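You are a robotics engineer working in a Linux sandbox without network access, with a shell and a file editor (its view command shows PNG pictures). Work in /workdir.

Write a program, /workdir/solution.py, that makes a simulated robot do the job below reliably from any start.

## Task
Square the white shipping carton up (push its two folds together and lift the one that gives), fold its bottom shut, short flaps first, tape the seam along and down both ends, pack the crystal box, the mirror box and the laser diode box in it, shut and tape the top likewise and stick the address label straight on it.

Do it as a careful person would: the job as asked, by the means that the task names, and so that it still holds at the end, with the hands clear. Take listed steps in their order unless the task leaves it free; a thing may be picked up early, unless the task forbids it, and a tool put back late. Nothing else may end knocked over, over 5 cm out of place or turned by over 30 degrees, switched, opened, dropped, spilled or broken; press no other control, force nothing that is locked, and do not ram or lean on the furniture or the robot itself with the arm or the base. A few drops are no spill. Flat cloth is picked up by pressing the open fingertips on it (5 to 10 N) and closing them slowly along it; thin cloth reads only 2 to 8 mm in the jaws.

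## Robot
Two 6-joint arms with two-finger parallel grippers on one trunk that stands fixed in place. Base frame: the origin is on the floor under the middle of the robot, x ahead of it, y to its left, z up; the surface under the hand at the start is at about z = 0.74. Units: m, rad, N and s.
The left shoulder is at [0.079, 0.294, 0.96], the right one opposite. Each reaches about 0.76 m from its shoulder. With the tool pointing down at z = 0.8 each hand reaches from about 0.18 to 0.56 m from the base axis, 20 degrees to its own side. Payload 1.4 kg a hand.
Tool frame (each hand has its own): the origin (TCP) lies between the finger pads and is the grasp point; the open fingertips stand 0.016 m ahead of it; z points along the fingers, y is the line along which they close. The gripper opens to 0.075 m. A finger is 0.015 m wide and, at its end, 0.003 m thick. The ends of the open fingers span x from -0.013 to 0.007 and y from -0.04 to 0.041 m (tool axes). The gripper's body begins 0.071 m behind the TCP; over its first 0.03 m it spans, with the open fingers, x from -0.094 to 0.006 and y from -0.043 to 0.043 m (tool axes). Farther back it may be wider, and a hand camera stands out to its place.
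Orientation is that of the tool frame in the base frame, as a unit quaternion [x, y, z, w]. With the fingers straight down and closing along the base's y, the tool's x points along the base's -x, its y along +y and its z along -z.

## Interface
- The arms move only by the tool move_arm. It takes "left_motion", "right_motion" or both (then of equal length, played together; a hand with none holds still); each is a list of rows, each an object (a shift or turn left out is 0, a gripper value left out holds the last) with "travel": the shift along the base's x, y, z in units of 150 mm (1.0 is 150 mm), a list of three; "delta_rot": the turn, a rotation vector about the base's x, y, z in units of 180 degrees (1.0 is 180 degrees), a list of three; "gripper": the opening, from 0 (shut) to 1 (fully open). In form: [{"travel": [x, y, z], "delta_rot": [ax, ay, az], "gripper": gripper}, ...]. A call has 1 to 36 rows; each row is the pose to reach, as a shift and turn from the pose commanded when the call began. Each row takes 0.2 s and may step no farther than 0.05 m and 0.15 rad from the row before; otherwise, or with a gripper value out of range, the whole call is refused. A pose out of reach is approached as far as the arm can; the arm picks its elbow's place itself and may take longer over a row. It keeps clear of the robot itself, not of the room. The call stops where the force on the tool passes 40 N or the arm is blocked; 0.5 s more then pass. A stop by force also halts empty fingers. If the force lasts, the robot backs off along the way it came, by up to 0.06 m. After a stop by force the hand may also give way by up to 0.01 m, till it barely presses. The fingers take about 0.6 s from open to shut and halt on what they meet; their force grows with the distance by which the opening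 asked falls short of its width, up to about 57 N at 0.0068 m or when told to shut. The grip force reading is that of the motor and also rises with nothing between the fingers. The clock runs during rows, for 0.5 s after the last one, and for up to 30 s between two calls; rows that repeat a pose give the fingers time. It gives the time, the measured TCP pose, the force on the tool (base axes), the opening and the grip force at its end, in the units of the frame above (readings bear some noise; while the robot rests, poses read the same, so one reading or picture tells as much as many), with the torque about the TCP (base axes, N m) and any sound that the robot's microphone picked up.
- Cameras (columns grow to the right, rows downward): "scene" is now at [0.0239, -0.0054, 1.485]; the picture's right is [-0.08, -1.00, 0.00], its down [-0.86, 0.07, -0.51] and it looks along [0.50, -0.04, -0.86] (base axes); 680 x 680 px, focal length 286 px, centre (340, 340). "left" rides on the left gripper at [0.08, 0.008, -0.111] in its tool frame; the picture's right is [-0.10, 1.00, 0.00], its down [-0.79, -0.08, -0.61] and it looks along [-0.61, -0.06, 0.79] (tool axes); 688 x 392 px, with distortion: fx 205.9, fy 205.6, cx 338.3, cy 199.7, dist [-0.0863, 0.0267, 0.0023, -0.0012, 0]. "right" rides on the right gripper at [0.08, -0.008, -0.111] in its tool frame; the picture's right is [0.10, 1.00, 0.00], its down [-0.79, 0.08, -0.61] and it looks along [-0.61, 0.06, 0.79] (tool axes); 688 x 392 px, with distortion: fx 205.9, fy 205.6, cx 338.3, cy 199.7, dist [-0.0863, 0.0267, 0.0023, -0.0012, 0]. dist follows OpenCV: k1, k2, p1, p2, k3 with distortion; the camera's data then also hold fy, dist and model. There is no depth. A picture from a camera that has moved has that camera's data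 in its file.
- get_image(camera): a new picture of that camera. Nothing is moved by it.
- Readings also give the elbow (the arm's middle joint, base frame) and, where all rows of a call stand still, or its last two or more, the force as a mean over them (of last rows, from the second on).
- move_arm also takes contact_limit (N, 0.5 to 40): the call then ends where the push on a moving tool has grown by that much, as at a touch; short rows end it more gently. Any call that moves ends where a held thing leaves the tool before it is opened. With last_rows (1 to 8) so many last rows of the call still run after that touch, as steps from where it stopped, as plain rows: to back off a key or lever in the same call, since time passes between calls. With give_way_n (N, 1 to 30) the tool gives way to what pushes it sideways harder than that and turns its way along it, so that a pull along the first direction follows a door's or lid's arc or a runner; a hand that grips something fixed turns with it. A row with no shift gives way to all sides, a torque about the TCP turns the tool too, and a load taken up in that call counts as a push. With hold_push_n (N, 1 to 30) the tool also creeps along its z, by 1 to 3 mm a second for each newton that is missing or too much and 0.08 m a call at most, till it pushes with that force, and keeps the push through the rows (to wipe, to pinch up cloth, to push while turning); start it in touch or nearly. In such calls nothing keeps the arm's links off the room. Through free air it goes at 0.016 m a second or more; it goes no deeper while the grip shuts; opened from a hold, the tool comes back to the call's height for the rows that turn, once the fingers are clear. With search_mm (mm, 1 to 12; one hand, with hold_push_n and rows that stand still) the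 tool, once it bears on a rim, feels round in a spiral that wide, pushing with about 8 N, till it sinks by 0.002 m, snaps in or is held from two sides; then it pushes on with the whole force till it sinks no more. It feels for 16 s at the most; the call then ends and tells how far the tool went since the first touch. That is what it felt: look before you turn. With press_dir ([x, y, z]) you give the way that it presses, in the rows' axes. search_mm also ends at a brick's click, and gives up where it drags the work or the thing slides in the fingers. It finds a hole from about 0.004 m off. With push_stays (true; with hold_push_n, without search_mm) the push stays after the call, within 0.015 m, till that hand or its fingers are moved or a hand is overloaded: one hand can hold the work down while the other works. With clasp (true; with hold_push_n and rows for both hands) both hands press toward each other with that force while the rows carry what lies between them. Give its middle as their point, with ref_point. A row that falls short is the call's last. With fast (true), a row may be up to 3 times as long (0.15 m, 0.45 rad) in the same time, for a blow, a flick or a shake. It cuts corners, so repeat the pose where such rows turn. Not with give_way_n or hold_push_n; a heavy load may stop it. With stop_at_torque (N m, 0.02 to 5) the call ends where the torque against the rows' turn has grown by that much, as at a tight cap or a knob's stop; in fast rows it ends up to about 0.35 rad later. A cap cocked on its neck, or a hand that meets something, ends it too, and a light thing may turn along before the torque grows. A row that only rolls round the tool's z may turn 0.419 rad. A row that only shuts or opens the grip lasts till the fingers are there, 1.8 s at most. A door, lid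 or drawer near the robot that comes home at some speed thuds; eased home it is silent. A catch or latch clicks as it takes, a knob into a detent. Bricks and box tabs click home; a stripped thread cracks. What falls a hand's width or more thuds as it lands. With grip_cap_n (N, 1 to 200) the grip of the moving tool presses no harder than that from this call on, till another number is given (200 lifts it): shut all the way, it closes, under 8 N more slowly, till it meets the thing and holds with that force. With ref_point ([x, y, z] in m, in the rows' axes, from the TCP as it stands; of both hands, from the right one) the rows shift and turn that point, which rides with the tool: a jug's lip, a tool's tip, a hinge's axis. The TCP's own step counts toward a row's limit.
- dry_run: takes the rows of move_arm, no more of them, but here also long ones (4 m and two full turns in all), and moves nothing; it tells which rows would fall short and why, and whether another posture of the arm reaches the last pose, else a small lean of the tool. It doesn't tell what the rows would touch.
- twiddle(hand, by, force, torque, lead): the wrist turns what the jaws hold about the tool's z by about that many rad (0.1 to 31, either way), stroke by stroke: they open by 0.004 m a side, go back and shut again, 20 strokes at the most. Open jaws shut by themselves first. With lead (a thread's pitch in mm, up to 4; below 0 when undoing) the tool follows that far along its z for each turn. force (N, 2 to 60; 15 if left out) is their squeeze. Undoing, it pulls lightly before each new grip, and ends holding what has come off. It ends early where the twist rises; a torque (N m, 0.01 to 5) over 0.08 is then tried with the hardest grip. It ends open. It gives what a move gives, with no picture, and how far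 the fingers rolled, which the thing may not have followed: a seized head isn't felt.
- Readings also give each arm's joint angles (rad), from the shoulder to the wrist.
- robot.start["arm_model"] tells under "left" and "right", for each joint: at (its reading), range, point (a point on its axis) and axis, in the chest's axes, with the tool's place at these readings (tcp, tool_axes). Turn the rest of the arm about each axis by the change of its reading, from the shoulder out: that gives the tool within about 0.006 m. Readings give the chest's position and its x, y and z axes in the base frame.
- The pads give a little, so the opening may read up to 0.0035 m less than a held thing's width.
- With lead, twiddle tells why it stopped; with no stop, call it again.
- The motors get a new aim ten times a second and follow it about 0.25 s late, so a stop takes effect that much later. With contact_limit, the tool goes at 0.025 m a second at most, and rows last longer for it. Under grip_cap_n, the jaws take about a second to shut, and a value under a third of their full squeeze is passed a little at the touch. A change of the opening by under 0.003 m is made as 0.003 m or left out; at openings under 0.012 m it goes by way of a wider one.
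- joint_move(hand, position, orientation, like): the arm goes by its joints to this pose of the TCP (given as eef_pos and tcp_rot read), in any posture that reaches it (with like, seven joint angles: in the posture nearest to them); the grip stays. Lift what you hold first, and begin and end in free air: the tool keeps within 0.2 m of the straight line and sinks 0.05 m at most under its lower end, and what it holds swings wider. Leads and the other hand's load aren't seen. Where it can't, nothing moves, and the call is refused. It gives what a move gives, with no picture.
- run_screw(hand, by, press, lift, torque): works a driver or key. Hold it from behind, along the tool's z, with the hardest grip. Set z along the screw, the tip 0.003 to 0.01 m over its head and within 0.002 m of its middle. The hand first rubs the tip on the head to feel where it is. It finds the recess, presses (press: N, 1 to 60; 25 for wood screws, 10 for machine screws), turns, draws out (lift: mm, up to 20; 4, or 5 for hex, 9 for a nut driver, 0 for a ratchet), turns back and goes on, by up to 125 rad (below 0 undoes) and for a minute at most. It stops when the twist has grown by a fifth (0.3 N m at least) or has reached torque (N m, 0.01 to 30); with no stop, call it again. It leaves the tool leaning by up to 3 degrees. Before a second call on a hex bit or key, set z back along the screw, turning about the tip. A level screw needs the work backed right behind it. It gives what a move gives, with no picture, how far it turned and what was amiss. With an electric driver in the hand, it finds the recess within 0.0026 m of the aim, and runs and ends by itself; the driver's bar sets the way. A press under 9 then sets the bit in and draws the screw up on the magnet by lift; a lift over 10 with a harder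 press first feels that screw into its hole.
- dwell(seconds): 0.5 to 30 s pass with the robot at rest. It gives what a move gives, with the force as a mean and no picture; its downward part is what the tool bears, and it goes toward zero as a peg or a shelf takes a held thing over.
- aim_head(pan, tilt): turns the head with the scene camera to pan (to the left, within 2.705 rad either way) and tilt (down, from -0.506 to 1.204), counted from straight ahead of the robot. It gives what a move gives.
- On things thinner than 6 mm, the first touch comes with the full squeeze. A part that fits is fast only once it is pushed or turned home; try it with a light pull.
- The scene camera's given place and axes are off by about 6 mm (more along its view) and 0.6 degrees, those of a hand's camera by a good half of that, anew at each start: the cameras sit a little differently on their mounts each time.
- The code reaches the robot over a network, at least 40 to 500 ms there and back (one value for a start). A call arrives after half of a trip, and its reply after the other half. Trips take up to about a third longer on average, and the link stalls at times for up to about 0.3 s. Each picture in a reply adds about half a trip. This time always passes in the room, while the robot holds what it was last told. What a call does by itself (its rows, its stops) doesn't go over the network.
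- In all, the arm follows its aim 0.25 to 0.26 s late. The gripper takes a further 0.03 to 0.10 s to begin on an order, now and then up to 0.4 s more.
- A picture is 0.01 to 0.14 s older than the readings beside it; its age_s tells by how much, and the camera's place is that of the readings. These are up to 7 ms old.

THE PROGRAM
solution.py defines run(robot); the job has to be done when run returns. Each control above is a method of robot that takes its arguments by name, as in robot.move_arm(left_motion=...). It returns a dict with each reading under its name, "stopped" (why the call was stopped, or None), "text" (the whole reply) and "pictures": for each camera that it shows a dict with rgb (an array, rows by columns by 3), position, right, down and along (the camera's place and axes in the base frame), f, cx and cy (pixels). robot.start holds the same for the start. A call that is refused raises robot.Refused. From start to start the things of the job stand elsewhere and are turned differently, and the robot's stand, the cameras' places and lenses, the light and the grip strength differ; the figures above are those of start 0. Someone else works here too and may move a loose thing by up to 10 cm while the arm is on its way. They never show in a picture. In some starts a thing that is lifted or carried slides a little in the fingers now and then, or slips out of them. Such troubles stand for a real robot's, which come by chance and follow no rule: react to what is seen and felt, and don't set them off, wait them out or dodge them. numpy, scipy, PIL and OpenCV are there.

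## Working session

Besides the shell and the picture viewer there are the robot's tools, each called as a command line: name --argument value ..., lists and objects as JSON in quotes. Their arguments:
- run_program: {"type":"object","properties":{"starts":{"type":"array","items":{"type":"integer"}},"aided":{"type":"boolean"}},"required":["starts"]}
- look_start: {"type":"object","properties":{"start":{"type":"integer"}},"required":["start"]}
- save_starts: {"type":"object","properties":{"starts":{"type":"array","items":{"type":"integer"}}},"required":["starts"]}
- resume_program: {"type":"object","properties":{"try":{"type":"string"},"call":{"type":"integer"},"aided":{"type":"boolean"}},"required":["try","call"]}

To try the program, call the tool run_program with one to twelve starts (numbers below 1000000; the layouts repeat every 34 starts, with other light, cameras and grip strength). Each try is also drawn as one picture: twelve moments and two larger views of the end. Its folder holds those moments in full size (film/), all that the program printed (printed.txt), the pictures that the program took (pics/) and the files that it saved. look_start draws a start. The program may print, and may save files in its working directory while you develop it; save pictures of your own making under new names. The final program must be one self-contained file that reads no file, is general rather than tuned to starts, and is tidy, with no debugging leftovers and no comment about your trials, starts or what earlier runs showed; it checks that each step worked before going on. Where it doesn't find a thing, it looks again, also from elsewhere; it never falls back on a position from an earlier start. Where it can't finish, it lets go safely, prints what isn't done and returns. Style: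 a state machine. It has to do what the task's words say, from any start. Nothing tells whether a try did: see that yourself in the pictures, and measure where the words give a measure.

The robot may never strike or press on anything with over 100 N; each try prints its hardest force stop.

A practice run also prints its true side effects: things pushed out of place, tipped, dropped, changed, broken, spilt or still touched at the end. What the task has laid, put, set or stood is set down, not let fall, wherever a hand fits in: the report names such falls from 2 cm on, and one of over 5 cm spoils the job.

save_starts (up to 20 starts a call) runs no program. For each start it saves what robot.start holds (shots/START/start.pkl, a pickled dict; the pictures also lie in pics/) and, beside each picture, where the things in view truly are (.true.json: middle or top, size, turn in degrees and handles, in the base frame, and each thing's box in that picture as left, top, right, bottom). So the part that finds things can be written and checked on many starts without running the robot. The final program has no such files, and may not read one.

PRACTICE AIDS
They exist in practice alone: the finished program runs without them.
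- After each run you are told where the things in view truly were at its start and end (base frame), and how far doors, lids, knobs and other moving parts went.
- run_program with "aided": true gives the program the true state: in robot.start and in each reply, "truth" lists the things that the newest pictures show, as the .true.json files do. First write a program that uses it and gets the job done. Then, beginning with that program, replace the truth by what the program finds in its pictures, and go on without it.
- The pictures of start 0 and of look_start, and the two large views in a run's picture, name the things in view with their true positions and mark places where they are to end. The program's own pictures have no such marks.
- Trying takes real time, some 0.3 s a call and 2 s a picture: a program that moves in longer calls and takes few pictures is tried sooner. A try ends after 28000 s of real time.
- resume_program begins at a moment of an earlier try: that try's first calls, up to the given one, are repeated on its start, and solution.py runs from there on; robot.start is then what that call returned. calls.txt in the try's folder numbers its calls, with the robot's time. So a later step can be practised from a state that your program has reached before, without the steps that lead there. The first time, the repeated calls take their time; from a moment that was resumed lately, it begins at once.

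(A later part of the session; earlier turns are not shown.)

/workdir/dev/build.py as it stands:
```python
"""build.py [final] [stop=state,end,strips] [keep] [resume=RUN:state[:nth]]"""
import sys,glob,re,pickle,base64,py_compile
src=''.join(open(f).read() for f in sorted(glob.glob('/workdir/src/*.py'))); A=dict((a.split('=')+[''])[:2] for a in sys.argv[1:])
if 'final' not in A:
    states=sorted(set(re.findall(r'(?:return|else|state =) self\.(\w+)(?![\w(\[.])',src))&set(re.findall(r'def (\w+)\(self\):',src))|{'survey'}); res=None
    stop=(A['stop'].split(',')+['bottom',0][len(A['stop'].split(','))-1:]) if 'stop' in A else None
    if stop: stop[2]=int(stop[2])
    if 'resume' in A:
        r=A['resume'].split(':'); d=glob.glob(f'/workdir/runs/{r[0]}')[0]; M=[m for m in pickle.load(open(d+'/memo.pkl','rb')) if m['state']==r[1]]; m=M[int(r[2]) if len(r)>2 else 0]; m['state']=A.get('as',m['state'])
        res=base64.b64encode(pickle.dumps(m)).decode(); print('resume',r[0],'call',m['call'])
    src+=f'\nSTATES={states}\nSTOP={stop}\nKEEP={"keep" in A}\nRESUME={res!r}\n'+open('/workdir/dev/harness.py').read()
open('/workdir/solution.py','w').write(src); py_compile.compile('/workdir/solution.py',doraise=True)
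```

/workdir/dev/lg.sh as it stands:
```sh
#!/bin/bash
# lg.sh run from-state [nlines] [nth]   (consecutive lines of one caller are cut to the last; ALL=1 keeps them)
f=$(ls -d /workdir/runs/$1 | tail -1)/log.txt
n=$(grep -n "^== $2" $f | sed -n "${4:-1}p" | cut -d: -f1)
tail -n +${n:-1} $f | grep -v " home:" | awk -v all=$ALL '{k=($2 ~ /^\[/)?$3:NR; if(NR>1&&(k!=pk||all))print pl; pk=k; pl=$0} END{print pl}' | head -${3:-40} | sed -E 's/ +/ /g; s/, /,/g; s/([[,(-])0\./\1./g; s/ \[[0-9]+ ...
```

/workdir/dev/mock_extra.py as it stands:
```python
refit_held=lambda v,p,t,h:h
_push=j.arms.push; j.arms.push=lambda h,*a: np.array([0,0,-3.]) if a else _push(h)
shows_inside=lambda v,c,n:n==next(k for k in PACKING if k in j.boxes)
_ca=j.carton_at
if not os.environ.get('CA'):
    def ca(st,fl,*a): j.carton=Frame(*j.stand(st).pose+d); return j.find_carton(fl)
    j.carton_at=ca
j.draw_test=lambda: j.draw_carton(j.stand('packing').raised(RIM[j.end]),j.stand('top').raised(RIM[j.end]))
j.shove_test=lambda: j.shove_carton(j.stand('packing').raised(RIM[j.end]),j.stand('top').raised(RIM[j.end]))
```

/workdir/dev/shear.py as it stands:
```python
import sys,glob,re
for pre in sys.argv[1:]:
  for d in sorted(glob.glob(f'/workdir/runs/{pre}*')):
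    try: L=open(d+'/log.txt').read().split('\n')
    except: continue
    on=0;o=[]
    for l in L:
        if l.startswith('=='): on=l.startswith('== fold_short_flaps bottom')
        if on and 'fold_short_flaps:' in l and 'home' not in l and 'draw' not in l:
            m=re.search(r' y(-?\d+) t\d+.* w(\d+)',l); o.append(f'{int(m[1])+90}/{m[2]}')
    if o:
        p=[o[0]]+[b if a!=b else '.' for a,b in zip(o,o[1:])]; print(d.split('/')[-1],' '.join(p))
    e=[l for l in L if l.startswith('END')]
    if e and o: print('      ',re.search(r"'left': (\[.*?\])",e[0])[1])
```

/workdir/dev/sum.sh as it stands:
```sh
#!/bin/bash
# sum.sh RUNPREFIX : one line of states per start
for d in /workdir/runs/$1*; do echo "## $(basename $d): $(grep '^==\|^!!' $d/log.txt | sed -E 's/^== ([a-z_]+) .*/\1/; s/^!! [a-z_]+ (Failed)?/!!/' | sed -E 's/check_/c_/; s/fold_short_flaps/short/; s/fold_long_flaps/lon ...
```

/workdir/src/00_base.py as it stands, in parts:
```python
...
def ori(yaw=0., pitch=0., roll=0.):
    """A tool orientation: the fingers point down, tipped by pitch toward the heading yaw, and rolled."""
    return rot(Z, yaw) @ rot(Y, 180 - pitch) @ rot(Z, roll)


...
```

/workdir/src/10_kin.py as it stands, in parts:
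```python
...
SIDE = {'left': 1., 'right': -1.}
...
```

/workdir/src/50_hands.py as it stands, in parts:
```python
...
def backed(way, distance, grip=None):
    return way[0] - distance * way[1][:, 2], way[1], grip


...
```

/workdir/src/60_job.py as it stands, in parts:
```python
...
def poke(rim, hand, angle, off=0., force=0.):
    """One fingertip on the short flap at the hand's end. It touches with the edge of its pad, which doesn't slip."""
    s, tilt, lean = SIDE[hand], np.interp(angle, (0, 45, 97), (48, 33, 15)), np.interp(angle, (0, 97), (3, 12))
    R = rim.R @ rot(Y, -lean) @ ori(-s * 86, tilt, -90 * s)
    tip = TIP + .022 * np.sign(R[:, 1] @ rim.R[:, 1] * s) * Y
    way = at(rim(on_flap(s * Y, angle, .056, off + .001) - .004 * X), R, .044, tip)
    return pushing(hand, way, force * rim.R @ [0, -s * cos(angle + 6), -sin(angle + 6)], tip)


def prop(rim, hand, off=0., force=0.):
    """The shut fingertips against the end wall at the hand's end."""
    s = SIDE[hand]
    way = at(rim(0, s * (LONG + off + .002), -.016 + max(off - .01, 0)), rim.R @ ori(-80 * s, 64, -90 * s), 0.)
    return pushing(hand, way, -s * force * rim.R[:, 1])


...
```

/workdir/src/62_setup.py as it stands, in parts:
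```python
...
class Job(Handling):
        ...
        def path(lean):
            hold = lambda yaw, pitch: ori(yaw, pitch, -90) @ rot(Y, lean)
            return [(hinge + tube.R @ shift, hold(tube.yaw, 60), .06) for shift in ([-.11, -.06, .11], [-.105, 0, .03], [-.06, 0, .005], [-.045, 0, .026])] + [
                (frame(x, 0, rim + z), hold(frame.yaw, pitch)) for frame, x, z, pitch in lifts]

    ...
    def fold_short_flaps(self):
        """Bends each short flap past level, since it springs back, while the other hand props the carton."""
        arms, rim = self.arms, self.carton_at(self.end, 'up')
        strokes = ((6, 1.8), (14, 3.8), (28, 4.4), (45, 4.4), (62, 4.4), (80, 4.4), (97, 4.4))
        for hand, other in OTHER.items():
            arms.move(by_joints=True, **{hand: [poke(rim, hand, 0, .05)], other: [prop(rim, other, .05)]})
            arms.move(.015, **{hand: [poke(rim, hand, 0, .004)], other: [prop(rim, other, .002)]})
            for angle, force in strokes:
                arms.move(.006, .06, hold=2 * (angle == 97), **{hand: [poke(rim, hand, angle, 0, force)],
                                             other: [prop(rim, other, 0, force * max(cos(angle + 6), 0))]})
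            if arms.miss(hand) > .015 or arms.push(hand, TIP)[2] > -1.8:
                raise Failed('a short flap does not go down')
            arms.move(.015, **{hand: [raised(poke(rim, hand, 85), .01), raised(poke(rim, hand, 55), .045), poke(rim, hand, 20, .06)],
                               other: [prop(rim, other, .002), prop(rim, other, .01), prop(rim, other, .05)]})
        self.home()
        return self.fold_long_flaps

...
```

```bash
cd /workdir; grep -h "^variant\|Error" runs/109*/log.txt
```

```text
variant 20 -86 hand 15 C [16.  4.] w [84.8 86.2 83.8] flap 5.2 6.8
variant 20 -98 hand 12 C [14.  2.] w [83.6 83.6 81.1] flap 4.8 6.3
variant 30 -86 hand 14 C [20.  6.] w [80.9 80.9 78.7] flap 4.1 5.9
variant 30 -98 hand 14 C [18.  6.] w [78.6 78.6 76.9] flap 3.4 5.0
variant 80 -86 hand 14 C [18.  4.] w [76.9 76.9 76.7] flap 2.9 4.7
variant 80 -98 hand 13 C [16.  8.] w [76.7 76.6 76.4] flap 2.1 3.4
variant 65 -86 hand 15 C [-6. -6.] w [76.4 75.2 75.2] flap 2.3 3.2
variant 65 -98 hand 15 C [-4. -4.] w [75.2 74.6 74.6] flap 1.4 2.5
variant 38 -86 hand 14 C [18.  6.] w [74.6 74.6 74.2] flap 2.6 4.5
variant 38 -98 hand 14 C [16.  4.] w [74.2 74.1 74. ] flap 2.0 3.9
```

```bash
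cd /workdir; rm src/68_exp.py; python3 - <<'EOF'
import sys; sys.path.insert(0,'dev'); from ed import *
sub('''    """One fingertip on the short flap at the hand's end. It touches with the edge of its pad, which doesn't slip."""
    s, tilt, lean = SIDE[hand], np.interp(angle, (0, 45, 97), (48, 33, 15)), np.interp(angle, (0, 97), (3, 12))''',
'''    """One fingertip on the short flap at the hand's end. It meets the upright flap at a low angle, at which its pad grips."""
    s, tilt, lean = SIDE[hand], np.interp(angle, (0, 20, 97), (28, 16, 15)), np.interp(angle, (0, 20, 97), (12, 16, 12))''')
sub("ori(-s * 86, tilt, -90 * s)","ori(-s * 90, tilt, -90 * s)")
EOF
for a in "bottom .005 .015 0" "bottom .025 0 5" "bottom .025 0 -5" "top .02 -.035 0" "top .04 -.05 5"; do echo $a; ALL=1 python3 dev/mock.py fold_short_flaps $a 2>&1 | grep fold_short | grep -v "^home"; done
```

```text
bottom .005 .015 0
fold_short_flaps:1254 l[12,9,9,99,99] r[13,49,49,99,99] 
fold_short_flaps:1255 l[31,0,0,99,99] r[24,1,1,99,99] 
fold_short_flaps:1257 l[25,-69,-69,99,99] r[24,0,0,99,99] 
fold_short_flaps:1261 l[12,-60,8,99,99] r[19,0,49,99,99] 
fold_short_flaps:1254 l[28,10,49,99,99] r[20,9,9,99,99] 
fold_short_flaps:1255 l[29,1,1,99,88] r[22,0,0,99,99] 
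fold_short_flaps:1257 l[32,0,0,99,88] r[26,-69,-69,99,99] 
fold_short_flaps:1261 l[28,0,49,99,87] r[21,-60,8,99,99] 
bottom .025 0 5
fold_short_flaps:1254 l[12,9,9,99,99] r[1,49,49,99,99]pi+ 
fold_short_flaps:1255 l[33,0,0,99,99] r[5,1,1,99,99]pi+ 
fold_short_flaps:1257 l[21,-69,-69,99,99] r[24,0,0,99,99] 
fold_short_flaps:1261 l[1,-60,8,99,99]el- r[1,0,49,99,99]pi+ 
fold_short_flaps:1254 l[30,6,49,99,99] r[3,9,9,99,99]pi+ 
fold_short_flaps:1255 l[33,1,1,99,90] r[14,0,0,99,99] 
fold_short_flaps:1257 l[37,0,0,99,90] r[19,-69,-69,99,99] 
fold_short_flaps:1261 l[32,0,49,99,88] r[17,-60,8,99,99] 
bottom .025 0 -5
fold_short_flaps:1254 l[11,9,9,99,99]pi+ r[13,49,49,99,99] 
fold_short_flaps:1255 l[24,0,0,99,99] r[24,1,1,99,99] 
fold_short_flaps:1257 l[14,-69,-69,99,99] r[24,0,0,99,99] 
fold_short_flaps:1261 l[1,-60,8,99,99]el- r[24,0,49,99,99] 
fold_short_flaps:1254 l[22,11,49,99,99] r[23,9,9,99,99] 
fold_short_flaps:1255 l[27,1,1,99,95] r[24,0,0,99,99] 
fold_short_flaps:1257 l[30,0,0,99,95] r[27,-69,-69,99,99] 
fold_short_flaps:1261 l[26,0,49,99,92] r[21,-60,8,99,99] 
top .02 -.035 0
fold_short_flaps:1254 l[13,9,9,99,99] r[-2,49,49,99,99]pi+ 
fold_short_flaps:1255 l[34,0,0,99,99] r[2,1,1,84,99]pi+ 
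fold_short_flaps:1257 l[-8,-69,-69,93,99]el- r[19,0,0,84,99] 
fold_short_flaps:1261 l[1,-59,8,99,99]el- r[-2,0,49,84,99]pi+ 
fold_short_flaps:1254 l[35,4,49,99,79] r[4,9,9,99,99]pi+ 
fold_short_flaps:1255 l[37,1,1,84,68] r[25,0,0,99,99] 
fold_short_flaps:1257 l[40,0,0,84,68] r[31,-69,-69,95,99] 
fold_short_flaps:1261 l[36,0,49,84,65] r[32,-60,8,99,99] 
top .04 -.05 5
fold_short_flaps:1254 l[12,9,9,99,99] r[-22,48,48,99,99]pi+ 
fold_short_flaps:1255 l[28,0,0,99,99] r[-3,1,1,84,99]pi+ 
fold_short_flaps:1257 l[-19,-68,-68,92,99]el- r[-2,0,0,84,99]pi+ 
fold_short_flaps:1261 l[1,-58,8,99,99]el- r[-22,0,48,84,99]pi+ 
fold_short_flaps:1254 l[28,0,49,99,85] r[3,9,9,99,99]pi+ 
fold_short_flaps:1255 l[42,1,1,84,75] r[15,0,0,99,99] 
fold_short_flaps:1257 l[46,0,0,84,76] r[23,-69,-69,95,99] 
fold_short_flaps:1261 l[41,0,49,84,71] r[26,-60,8,99,99] 
```

```bash
cd /workdir; python3 - <<'EOF'
import sys; sys.path.insert(0,'dev'); from ed import *
sub("{hand: [poke(rim, hand, 0, .05)], other: [prop(rim, other, .05)]})","{hand: [backed(poke(rim, hand, 0, .012), .04, .044)], other: [prop(rim, other, .05)]})")
EOF
for a in "bottom .005 .015 0" "top .02 -.035 0"; do echo $a; ALL=1 python3 dev/mock.py fold_short_flaps $a 2>&1 | grep "fold_short_flaps:125[45]"; done; python3 dev/build.py resume=105_start74:fold_short_flaps stop=turn_carton
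```

```text
bottom .005 .015 0
fold_short_flaps:1254 l[11,34,34,99,99]pi+ r[13,49,49,99,99] 
fold_short_flaps:1255 l[26,0,0,99,99] r[24,1,1,99,99] 
fold_short_flaps:1254 l[28,10,49,99,99] r[15,6,34,99,99] 
fold_short_flaps:1255 l[29,1,1,99,88] r[18,0,0,99,99] 
top .02 -.035 0
fold_short_flaps:1254 l[12,34,34,99,99] r[-2,49,49,99,99]pi+ 
fold_short_flaps:1255 l[34,0,0,99,99] r[2,1,1,84,99]pi+ 
fold_short_flaps:1254 l[35,4,49,99,79] r[3,10,34,99,99]pi+ 
fold_short_flaps:1255 l[37,1,1,84,68] r[21,0,0,99,99] 
resume 105_start74 call 121
```

resume_program --try "105_start74" --call 121 --aided true

```text
start 74: the program ran to its end; ended at 510 s after 129 calls; force stops 0; side effects: none; picture: runs/110_start74/film.png
truly, at the start (base frame, m): crystal box middle [0.383, 0.244, 0.757], turned 105.0 degrees; white shipping carton inside top [0.448, -0.06, 0.818], turned -97.0 degrees; mirror box middle [0.393, 0.116, 0.757], turned -168.0 degrees; laser diode box middle [0.306, 0.132, 0.755], turned -134.0 degrees; address label middle [0.58, 0.163, 0.815], turned -103.0 degrees; white shipping carton front bottom flap middle [0.405, -0.054, 0.742], turned to 0.0 degrees (shut 90.0, open 0.0); white shipping carton left bottom flap middle [0.413, -0.02, 0.748], turned to 0.0 degrees (shut 90.0, open 0.0); white shipping carton back bottom flap middle [0.386, -0.203, 0.751], turned to 0.0 degrees (shut 90.0, open 0.0); white shipping carton left wall middle [0.497, -0.031, 0.748], turned to 2.0 degrees (shut 90.0, open 0.0); white shipping carton back wall middle [0.474, -0.214, 0.751], turned to 178.0 degrees (shut 90.0, open 0.0); white shipping carton left top flap middle [0.581, -0.041, 0.748], turned to 0.0 degrees (shut 90.0, open 0.0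); white shipping carton front top flap middle [0.581, -0.077, 0.742], turned to 0.0 degrees (shut 90.0, open 0.0); label feeder middle [0.605, 0.157, 0.777], turned -103.0 degrees; white shipping carton back top flap middle [0.562, -0.225, 0.751], turned to 0.0 degrees (shut 90.0, open 0.0)
truly, at the end (base frame, m): white shipping carton middle [0.334, -0.071, 0.866], turned -92.0 degrees; crystal box middle [0.383, 0.244, 0.757], turned 105.0 degrees; white shipping carton inside top [0.411, -0.074, 0.911], turned -92.0 degrees; mirror box middle [0.482, 0.358, 0.757], turned -172.0 degrees; laser diode box middle [0.323, 0.338, 0.755], turned -81.0 degrees; address label middle [0.58, 0.163, 0.815], turned -103.0 degrees; red tape gun middle [0.383, -0.561, 0.769], turned -110.0 degrees; white shipping carton left wall middle [0.414, 0.037, 0.866], turned to 88.9 degrees (shut 90.0, open 0.0); white shipping carton left bottom flap middle [0.412, -0.001, 0.913], turned to 90.0 degrees (shut 90.0, open 0.0); white shipping carton right wall middle [0.408, -0.187, 0.866], turned to 88.9 degrees (shut 90.0, open 0.0); white shipping carton left top flap middle [0.414, 0.036, 0.782], turned to 1.3 degrees (shut 90.0, open 0.0); white shipping carton right bottom flap middle [0.409, -0.149, 0.913], turned to 90.0 degrees (shut 90.0, open 0.0); white shipping carton front bottom flap middle [0.372, -0.072, 0.917], turned to 90.3 degrees (shut 90.0, open 0.0); white shipping carton right top flap middle [0.407, -0.187, 0.782], turned to 0.0 degrees (shut 90.0, open 0.0); white shipping carton back bottom flap middle [0.449, -0.077, 0.917], turned to 90.2 degrees (shut 90.0, open 0.0); white shipping carton front top flap middle [0.334, -0.071, 0.778], turned to 0.4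 degrees (shut 90.0, open 0.0)
truly, parts that move: white shipping carton front bottom flap turns from 90 (shut) to 0 (open) degrees: 0 at the start, -2 to 90.3 on the way, 90.3 at the end; white shipping carton left bottom flap turns from 90 (shut) to 0 (open) degrees: 0 at the start, -0.5 to 95.9 on the way, 90 at the end; white shipping carton back bottom flap turns from 90 (shut) to 0 (open) degrees: 0 at the start, 0 to 90.3 on the way, 90.2 at the end; white shipping carton left wall turns from 90 (shut) to 0 (open) degrees: 2 at the start, 2 to 88.9 on the way, 88.9 at the end; white shipping carton back wall turns from 90 (shut) to 0 (open) degrees: 178 at the start, 91.1 to 178 on the way, 91.1 at the end; white shipping carton left top flap turns from 90 (shut) to 0 (open) degrees: 0 at the start, 0 to 1.3 on the way, 1.3 at the end; white shipping carton front top flap turns from 90 (shut) to 0 (open) degrees: 0 at the start, -0.3 to 1.6 on the way, 0.4 at the end; white shipping carton back top flap turns from 90 (shut) to 0 (open) degrees: 0 at the start, 0 to 2.2 on the way, 1 at the end
The job is at its end.
```

```bash
cd /workdir; dev/sum.sh 110; python3 dev/shear.py 110; ALL=1 dev/lg.sh '110*' fold_short 22 | sed -E 's/ C\[[^]]*\]//' | cut -c1-130;  ALL=1 dev/lg.sh '110*' tape 9 | sed -E 's/ C\[[^]]*\]//' | cut -c1-130; python3 dev/wall.py 110
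```

```text
## 110_start74:  short long tape c_tape turn
taped 1.00 1.00; 
110_start74 1/85 . 0/85 . . . 0/86 -1/87 -1/88 0/87 . . . . -1/87 . . . . .
       [0.5, 1.6, 0.2, -0.8, -1.3, -0.2, 0.7, 2.1, 8.0]
== fold_short_flaps bottom call 121 t 239 | 
 ? find_carton 0.175 up True ('(.410,-.079,.7)',85.0) T(.408,-.075,1.0)
 123 :1254 l e[0,1,-2] F[0,0,1] g44 r e[0,-2,3] F[0,2,-1] g0 | y-89 t90 w85
 124 :1255 l e[-1,0,3] F[0,0,-1] g44 r e[1,-1,-2] F[0,0,0] g0 | y-89 t90 w85
 125 :1257 l e[1,-1,1] F[0,-2,-1] g44 r e[0,-1,0] F[0,3,0] g0 | y-90 t90 w85 leb=6
 126 :1257 l e[1,-4,2] F[0,-4,-1] g44 r e[-1,0,2] F[0,4,0] g0 | y-90 t90 w85 leb=16
 127 :1257 l e[0,-3,1] F[0,-4,-2] g44 r e[-1,0,2] F[0,4,0] g0 | y-90 t90 w85 leb=29
 128 :1257 l e[-1,-1,3] F[0,-3,-4] g44 r e[0,-1,1] F[0,4,0] g0 | y-90 t90 w85 leb=41
 129 :1257 l e[-1,0,4] F[0,-2,-5] g44 r e[-1,-1,0] F[0,2,0] g0 | y-90 t90 w86 leb=56
 130 :1257 l e[0,0,2] F[0,-1,-5] g44 r e[0,-1,0] F[0,1,0] g0 | y-91 t90 w87 leb=76
 131 :1257 l e[1,3,0] F[0,0,-5] g44 r e[1,-1,1] F[0,1,0] g0 | y-91 t90 w88 leb=94
 132 :1261 l e[1,0,-2] F[0,0,1] g44 r e[-1,1,2] F[0,0,0] g0 | y-90 t90 w87 leb=49
 133 :1254 l e[1,0,-1] F[0,0,0] g0 r e[1,-1,-3] F[0,0,1] g44 m18 | y-90 t90 w87 leb=49
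 134 :1255 l e[0,1,1] F[0,-1,0] g0 r e[0,0,2] F[0,1,-1] g44 | y-90 t90 w87 leb=49
 135 :1257 l e[1,1,1] F[0,-2,0] g0 r e[0,2,1] F[0,2,-1] g44 | y-90 t90 w87 leb=49 rib=8
 136 :1257 l e[1,0,2] F[0,-4,0] g0 r e[1,3,1] F[0,3,-1] g44 | y-90 t90 w87 leb=49 rib=17
 137 :1257 l e[1,0,2] F[0,-4,0] g0 r e[-1,3,1] F[0,4,-3] g44 | y-91 t90 w87 leb=49 rib=29
 138 :1257 l e[1,0,2] F[0,-3,0] g0 r e[-1,2,1] F[0,3,-4] g44 | y-91 t90 w87 leb=49 rib=44
 139 :1257 l e[1,0,2] F[0,-2,0] g0 r e[-1,1,2] F[0,2,-5] g44 | y-91 t90 w87 leb=49 rib=58
 140 :1257 l e[1,1,1] F[0,-1,0] g0 r e[-1,0,2] F[0,1,-5] g44 | y-91 t90 w87 leb=49 rib=75
 141 :1257 l e[1,1,1] F[0,-1,0] g0 r e[0,-2,0] F[0,0,-5] g44 | y-91 t90 w87 leb=49 rib=93
 142 :1261 l e[-1,-2,-4] F[0,2,1] g0 r e[0,1,0] F[0,0,0] g44 | y-91 t90 w87 leb=49 rib=48
== tape bottom call 192 t 387 | y-92 t90 w89 bab=52 leb=88 rib=88 frb=42
 ? find_carton 0.175 loose False ('(.410,-.075,-1.6)',90.0) T(.410,-.077,-2.0)
 194 :1334 l e[-1,2,-1] F[0,-1,0] g0 r e[0,-3,0] F[0,1,0] g0 m19 | y-92 t90 w89 bab=52 leb=88 rib=88 frb=42
 195 :1335 l e[1,1,3] F[0,-1,-1] g0 r e[0,-2,-1] F[0,0,0] g0 | y-92 t90 w89 bab=52 leb=88 rib=88 frb=42
 196 :1245 l e[-5,5,-1] F[1,-1,-7] g0 r e[-4,-6,-2] F[0,1,-7] g0 | y-92 t90 w89 bab=90 leb=90 rib=90 frb=90
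 197 :1338 l e[-2,5,0] F[1,-2,-8] g0 LAG51 | y-92 t90 w89 bab=90 leb=90 rib=90 frb=90
 198 :1339 l e[-4,8,-3] F[1,-1,-10] g40 LAG54 | y-92 t90 w89 bab=90 leb=90 rib=90 frb=90
 199 :1340 r e[-1,2,0] F[0,0,0] g0 m9 | y-92 t90 w89 bab=90 leb=90 rib=90 frb=90
 ? find_gun (.398,-.456,250.0) T(.409,-.077,-2.0)
110_74 bot depth 17 dz 0 z [-23, -23, -21] est [-6, -6, -4] wd 14  1.00 1.00
```

```bash
cd /workdir; ls; wc -l src/*.py; ls dev; ls runs 2>/dev/null | tail -5
```

```text
__pycache__
dev
pics
runs
shots
solution.py
src
start0
tab.py
   77 src/00_base.py
   62 src/10_kin.py
  191 src/20_arms.py
  212 src/30_view.py
  232 src/40_things.py
  100 src/50_hands.py
   81 src/60_job.py
  356 src/62_setup.py
  267 src/64_tape.py
   32 src/69_machine.py
 1610 total
aid.py
b.sh
build.py
cal1.py
cal2.py
cam.py
cm.py
core.py
dv.py
e1.py
e10.py
e11.py
e12.py
e13.py
e14.py
e15.py
e16.py
e17.py
e18.py
e19.py
e2.py
e20.py
e21.py
e3.py
e4.py
e5.py
e6.py
e7.py
e8.py
e9.py
ed.py
fb.py
fc.py
fc2.py
feed.sh
ff.sh
flip.py
gun.py
harness.py
hc.py
hc10.py
hc2.py
hc3.py
hc4.py
hc5.py
hc6.py
hc7.py
hc8.py
hc9.py
held.py
held2.py
k.py
k1.py
lg.sh
lib.py
mk.sh
mkr.sh
mock.py
mock_extra.py
pf.py
pk.py
post.py
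pv.py
r1.py
roll.sh
s1.py
s2.py
scan.sh
sf.sh
shear.py
sheet.py
sum.sh
t.py
tables.pkl
tables.py
tile.py
tp.py
vt.py
wall.py
x1.py
zl.py
106_start83
107_start74
108_start74
109_start74
110_start74
```

```bash
cd /workdir; cat src/00_base.py src/10_kin.py src/20_arms.py
```

```text
"""Sets up a shipping carton, packs three boxes in it, tapes it shut and labels it, with two arms.

Lengths are in metres and angles in degrees, except joint angles (rad). The carton's own frame has
x across the seam (away from the robot), y along the seam (to the left) and z up.
"""
import cv2
import numpy as np
from scipy.optimize import least_squares
from scipy.spatial.transform import Rotation

X, Y, Z = np.eye(3)
TABLE = .74


def unit(v):
    return np.asarray(v, float) / np.linalg.norm(v)


def cap(v, most):
    return v * min(1., most / max(np.linalg.norm(v), 1e-9))


def wrap(angle, period=360.):
    return (angle + period / 2) % period - period / 2


def sin(angle):
    return np.sin(np.radians(angle))


def cos(angle):
    return np.cos(np.radians(angle))


def turn(rotvec):
    return Rotation.from_rotvec(rotvec).as_matrix()


def rotvec(R):
    return Rotation.from_matrix(R).as_rotvec()


def rot(axis, angle):
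    return turn(unit(axis) * np.radians(angle))


def heading(v):
    return np.degrees(np.arctan2(v[1], v[0]))


def ori(yaw=0., pitch=0., roll=0.):
    """A tool orientation: the fingers point down, tipped by pitch toward the heading yaw, and rolled."""
    return rot(Z, yaw) @ rot(Y, 180 - pitch) @ rot(Z, roll)


class Frame:
    """A place on or over the table with a heading; calling it turns local coordinates into base ones."""

    def __init__(self, x, y, yaw, z=TABLE):
        self.p, self.yaw, self.R = np.array([x, y, z], float), float(yaw), rot(Z, yaw)

    def __call__(self, x, y=None, z=0.):
        return self.p + np.asarray(x if y is None else [x, y, z], float) @ self.R.T

    def local(self, points):
        return (np.asarray(points) - self.p) @ self.R

    def raised(self, height):
        return Frame(*self.p[:2], self.yaw, self.p[2] + height)

    def off(self, other):
        return np.linalg.norm((self.p - other.p)[:2])

    @property
    def pose(self):
        return np.array([self.p[0], self.p[1], self.yaw])


# ---------------------------------------------------------------- the arms' geometry

HANDS = ('left', 'right')
SIDE = {'left': 1., 'right': -1.}
OTHER = {'left': 'right', 'right': 'left'}
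LIMITS = np.array([[-2.5, 2.5], [-1.536, 2.059], [.464, 3.054], [-1.536, 1.536], [-1.536, 1.536], [-2.059, 2.059]])
STIFFNESS = np.array([80., 80., 80., 6.3, 6.3, 6.3])
UPPER_ARM, FOREARM, WRIST, ELBOW_SET = .264, .25224, .074, .24018
STRETCH = .513
WRIST_TO_TCP = np.array([.044, 0, .1662])
OPEN = .075
TIP = np.array([0, 0, .016])


def shoulder(hand):
    return np.array([.06, .3 * SIDE[hand], .96])


def joints(hand, p, R):
    """The six joint angles for a tool pose. Where it is too far, the elbow reads less than straight."""
    w = p - R @ WRIST_TO_TCP - shoulder(hand)
    swing = np.arctan2(w[1], w[0])
    c, s = np.cos(swing), np.sin(swing)
    A = np.array([[c, s, 0], [-s, c, 0], [0, 0, 1]]) @ R
    dip = np.arctan2(-A[2, 2], A[0, 2])
    u, v = np.hypot(w[0], w[1]) - .02 - WRIST * np.cos(dip), w[2] + WRIST * np.sin(dip)
    far = np.hypot(u, v)
    d = np.clip(far, .03, STRETCH)
    lift = np.pi / 2 - np.arctan2(v, u) - np.arccos((UPPER_ARM ** 2 + d * d - FOREARM ** 2) / (2 * UPPER_ARM * d))
    bend = np.pi - np.arccos((UPPER_ARM ** 2 + FOREARM ** 2 - d * d) / (2 * UPPER_ARM * FOREARM)) + ELBOW_SET
    under = np.array([-np.sin(dip), 0, -np.cos(dip)])
    return np.array([swing, lift, bend - 10 * max(far - STRETCH, 0), dip - lift - bend + np.pi / 2,
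                     np.arcsin(np.clip(A[1, 2], -1, 1)), np.arctan2(-under @ A[:, 1], under @ A[:, 0])])


def tool_pose(hand, q):
    """The tool pose at these joint angles."""
    swing, lift, bend, pitch, yaw, roll = q
    dip, fore = pitch + lift + bend - np.pi / 2, lift + bend - ELBOW_SET
    u = .02 + UPPER_ARM * np.sin(lift) + FOREARM * np.sin(fore) + WRIST * np.cos(dip)
    v = UPPER_ARM * np.cos(lift) + FOREARM * np.cos(fore) - WRIST * np.sin(dip)
    A = turn(swing * Z)
    R = A @ turn((np.pi / 2 + dip) * Y) @ turn(-yaw * X) @ turn(roll * Z)
    return shoulder(hand) + A @ [u, 0, v] + R @ WRIST_TO_TCP, R


def sag(hand, p, R, point, force):
    """How far the soft joints give at a pose under a force on a point of the tool."""
    q = joints(hand, p, R)
    p, R = tool_pose(hand, q)
    torque = np.zeros(6)
    for i, nudge in enumerate(1e-4 * np.eye(6)):
        p1, R1 = tool_pose(hand, q + nudge)
        torque[i] = (p1 + R1 @ R.T @ (point - p) - point) @ force / 1e-4
    return torque / STIFFNESS


def at(point, R, grip=None, local=TIP):
    """The waypoint that brings a point of the tool to a place."""
    return np.asarray(point, float) - R @ np.asarray(local, float), R, grip


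def pushing(hand, way, force, local=TIP):
    """The waypoint with the added lead by which a point of the tool exerts a force there."""
    p, R, grip, lead = *way, *(None, None, None, 0.)[len(way):]
    return p, R, grip, lead + sag(hand, p, R, p + R @ local, force)


class Failed(Exception):
    """A step did not work out."""


class Arms:
    """Moves the arms through waypoints (position, orientation, opening, lead); None keeps a value.

    Waypoints are true poses: error holds how far each arm's joints and foot are from their readings.
    The joints are soft, so each arm is aimed beyond its waypoint by a lead, which takes up loads.
    """

    def __init__(self, robot):
        self.robot, self.last = robot, robot.start
        self.error = {h: np.zeros(9) for h in HANDS}
        self.aim = {h: self.reading(h) for h in HANDS}
        self.goal = dict(self.aim)
        self.lead = {h: np.zeros(6) for h in HANDS}
        self.grip = {h: None for h in HANDS}
        self.heard, self.carrying = '', False

    def reading(self, hand):
        return np.array(self.last[hand + '_eef_pos']), Rotation.from_quat(self.last[hand + '_tcp_rot']).as_matrix()

    def pose(self, hand):
        p, R = tool_pose(hand, joints(hand, *self.reading(hand)) + self.error[hand][:6])
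        return p + self.error[hand][6:], R

    def angles(self, hand, p, R, *_):
        """What the joints read at a true pose."""
        return joints(hand, p - self.error[hand][6:], R) - self.error[hand][:6]

    def nearest(self, hand, p, R):
        """The joint angles for a pose. Where it is out of reach, the orientation gives way before the fingertips' place."""
        q, low, high = self.angles(hand, p, R), LIMITS[:, 0] + .03, LIMITS[:, 1] - .03

        def misses(q):
            place, axes = tool_pose(hand, q + self.error[hand][:6])
            return np.append(place + self.error[hand][6:] + axes @ TIP - p - R @ TIP, .04 * rotvec(axes @ R.T))

        inside = np.clip(q, low, high)
        return q if (q == inside).all() else least_squares(misses, inside, bounds=(low - .001, high + .001), max_nfev=12).x

    def margin(self, hand, path):
        """How far the joints stay from their limits (rad) and the hand from the body (dm); negative if the path is out of reach."""
        q = np.array([self.angles(hand, *way) for way in path])
        return min((q - LIMITS[:, 0]).min(), (LIMITS[:, 1] - q).min(), 10 * clearance(path, BODY))

    def easiest(self, hand, paths, solids=()):
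        """The first of the paths that is easy to reach and clear of the solids, or else the one that comes nearest to that."""
        ranked = sorted(paths, key=lambda path: -min(self.margin(hand, path) / .11, clearance(path, solids) / .008, 1.))
        if self.margin(hand, ranked[0]) < -.35:
            raise Failed(f'the {hand} hand cannot reach there')
        return next((path for path in ranked[:12] if self._passes_body(hand, path)), ranked[0])

    def _passes_body(self, hand, path):
        """Where a path comes near the robot's body, asks the robot whether there is room to spare."""
        if clearance(path, BODY) > .04:
            return True
        poses = [tool_pose(hand, self.nearest(hand, p - .005 * X - .003 * Z, R)) for p, R, *_ in sorted(path, key=lambda way: -way[0][2])]
        return not any('fall short' in key for key in self.robot.dry_run(**{hand + '_motion': [self._row(hand, *pose, OPEN) for pose in poses]}))

    def point(self, hand, local):
        p, R = self.pose(hand)
        return p + R @ local

    def miss(self, *hands):
        """How far the hands are, at most, from their last waypoints."""
        return max(np.linalg.norm(self.pose(h)[0] - self.goal[h][0]) for h in hands)

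    def gap(self, hand):
        return self.last[hand + '_finger_gap']

    def push(self, hand, local=(0, 0, 0)):
        """The force that a point of the tool exerts, judged by how far the joints stay behind their aim."""
        p, R = self.pose(hand)
        behind = joints(hand, *self.aim[hand]) - joints(hand, *self.reading(hand))
        per_newton = np.column_stack([sag(hand, p, R, p + R @ local, axis) for axis in (X, Y, Z)])
        weight = np.sqrt(STIFFNESS)
        return np.linalg.lstsq(per_newton * weight[:, None], behind * weight, rcond=None)[0]

    def rest(self, seconds):
        self.last = self.robot.dwell(seconds=seconds)

    def move(self, speed=.035, spin=.12, hold=0, by_joints=False, squeeze=None, **paths):
        """Plays the paths of one or both hands together, waypoint by waypoint. The speeds are per row of 0.2 s."""
        rows = {h: [] for h in paths}
        for i in range(max(map(len, paths.values()))):
            legs = {h: self._leg(h, path[min(i, len(path) - 1)], by_joints) for h, path in paths.items()}
            count = max(self._count(leg, speed, spin) for leg, _ in legs.values())
            for h, (leg, grip) in legs.items():
                rows[h] += [(*leg(k / count), grip) for k in range(1, count + 1)]
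        for h in rows:
            rows[h] += [rows[h][-1]] * hold
        self._send(rows, {} if squeeze is None else {'grip_cap_n': squeeze})

    def _leg(self, hand, way, by_joints):
        """The aim as a function of the progress toward a waypoint, and the opening to ask for on the way."""
        (p0, R0), lead0 = self.goal[hand], self.lead[hand]
        p, R, grip, lead = *way, *(None, None, None, np.zeros(6))[len(way):]
        p, R = p0 if p is None else np.asarray(p, float), R0 if R is None else R
        q0, q1, twist = self.nearest(hand, p0, R0), self.nearest(hand, p, R), rotvec(R @ R0.T)

        def leg(t):
            q = q0 + t * (q1 - q0) if by_joints else self.nearest(hand, p0 + t * (p - p0), turn(t * twist) @ R0)
            return tool_pose(hand, np.clip(q + lead0 + t * (lead - lead0), LIMITS[:, 0] + .015, LIMITS[:, 1] - .015))

        self.goal[hand], self.lead[hand] = (p, R), lead
        self.grip[hand] = self.grip[hand] if grip is None else grip
        return leg, self.grip[hand]

    @staticmethod
    def _count(leg, speed, spin):
        poses = [leg(t) for t in np.linspace(0, 1, 7)]
        return int(1 + sum(max(np.linalg.norm(b[0] - a[0]) / speed, np.linalg.norm(rotvec(b[1] @ a[1].T)) / spin)
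                           for a, b in zip(poses, poses[1:])))

    def _row(self, hand, p, R, grip):
        row = {'travel': ((p - self.aim[hand][0]) / .15).tolist(), 'delta_rot': (rotvec(R @ self.aim[hand][1].T) / np.pi).tolist()}
        return row if grip is None else {**row, 'gripper': grip / OPEN}

    def _send(self, rows, options):
        """Sends the rows in as many calls as it takes, with steps put in where one would be too long."""
        rows, interrupted = list(zip(*([(h, *row) for row in hand_rows] for h, hand_rows in rows.items()))), 0
        self.heard = ''
        while rows:
            now, call, sent = dict(self.aim), {}, 0
            for _ in range(36):
                if sent == len(rows):
                    break
                steps = [(p - now[h][0], rotvec(R @ now[h][1].T)) for h, p, R, _ in rows[sent]]
                parts = int(1 + max(max(np.linalg.norm(s) / .049, np.linalg.norm(t) / .147) for s, t in steps))
                for (h, _, _, grip), (shift, twist) in zip(rows[sent], steps):
                    now[h] = now[h][0] + shift / parts, turn(twist / parts) @ now[h][1]
                    call.setdefault(h + '_motion', []).append(self._row(h, *now[h], grip))
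                sent += parts == 1
            self.last = self.robot.move_arm(**call, **options)
            self.heard += str(self.last.get('heard', ''))
            stop = self.last['stopped'] or ' '.join(k for k in self.last if 'out of reach' in k)
            if not stop:
                self.aim, rows = now, rows[sent:]
                continue
            still = tuple((h, *self.aim[h], None) for h in HANDS if h + '_motion' not in call)
            self.aim = {h: self.reading(h) for h in HANDS}
            if 'held thing' not in stop or self.carrying or interrupted == 2:
                self.slacken(*HANDS)
                raise Failed(f'the arm was stopped ({stop})')
            reached = min(range(sent or 1), key=lambda i: sum(np.linalg.norm(p - self.aim[h][0]) for h, p, _, _ in rows[i]))
            rows, interrupted = [row + still for row in rows[reached:]], interrupted + 1

    def slacken(self, *hands):
        """Takes where the hands are as their waypoints, so that the next move eases off from there."""
        for h in hands:
            self.goal[h] = self.pose(h)
            self.lead[h] = joints(h, *self.aim[h]) - joints(h, *self.reading(h))

    def track(self, most=12., again=0, speed=.015, spin=.08, **paths):
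        """Follows the paths against resistance, adding to the lead what each waypoint is missed by.

        No hand is led to push with more than about `most` newtons.
        """
        for i in range(max(map(len, paths.values())) + again):
            lead = {}
            for h in paths:
                lead[h] = self.lead[h]
                if i:
                    lead[h] = lead[h] + .8 * (self.nearest(h, *self.goal[h]) - joints(h, *self.reading(h)))
                    lead[h] = np.clip(lead[h] * min(1., most / max(np.linalg.norm(self.push(h)), 1e-6)), -.3, .3)
            self.move(speed, spin, **{h: [(*path[min(i, len(path) - 1)], None)[:3] + (lead[h],)] for h, path in paths.items()})

    def shift(self, speed=.03, **shifts):
        """Moves hands from where they are by the given shifts, one after the other, and drops their leads."""
        self.slacken(*shifts)
        self.move(speed, **{h: [(self.goal[h][0] + s,) for s in np.reshape(shift, (-1, 3))] for h, shift in shifts.items()})

    def fingers(self, hand, grip, squeeze=None):
        self.move(hold=2, squeeze=squeeze, **{hand: [(None, None, grip, self.lead[hand])]})

    def resync(self, *hands, within=.008):
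        """At rest in free air the hands are aimed just their leads beyond where they are; this clears what a stop has left over."""
        for h in hands:
            p, R = tool_pose(h, joints(h, *self.reading(h)) + self.lead[h])
            if np.linalg.norm(p - self.aim[h][0]) > within or np.linalg.norm(rotvec(R @ self.aim[h][1].T)) > 4.5 * within:
                self.aim[h] = p, R
                self.slacken(h)
```

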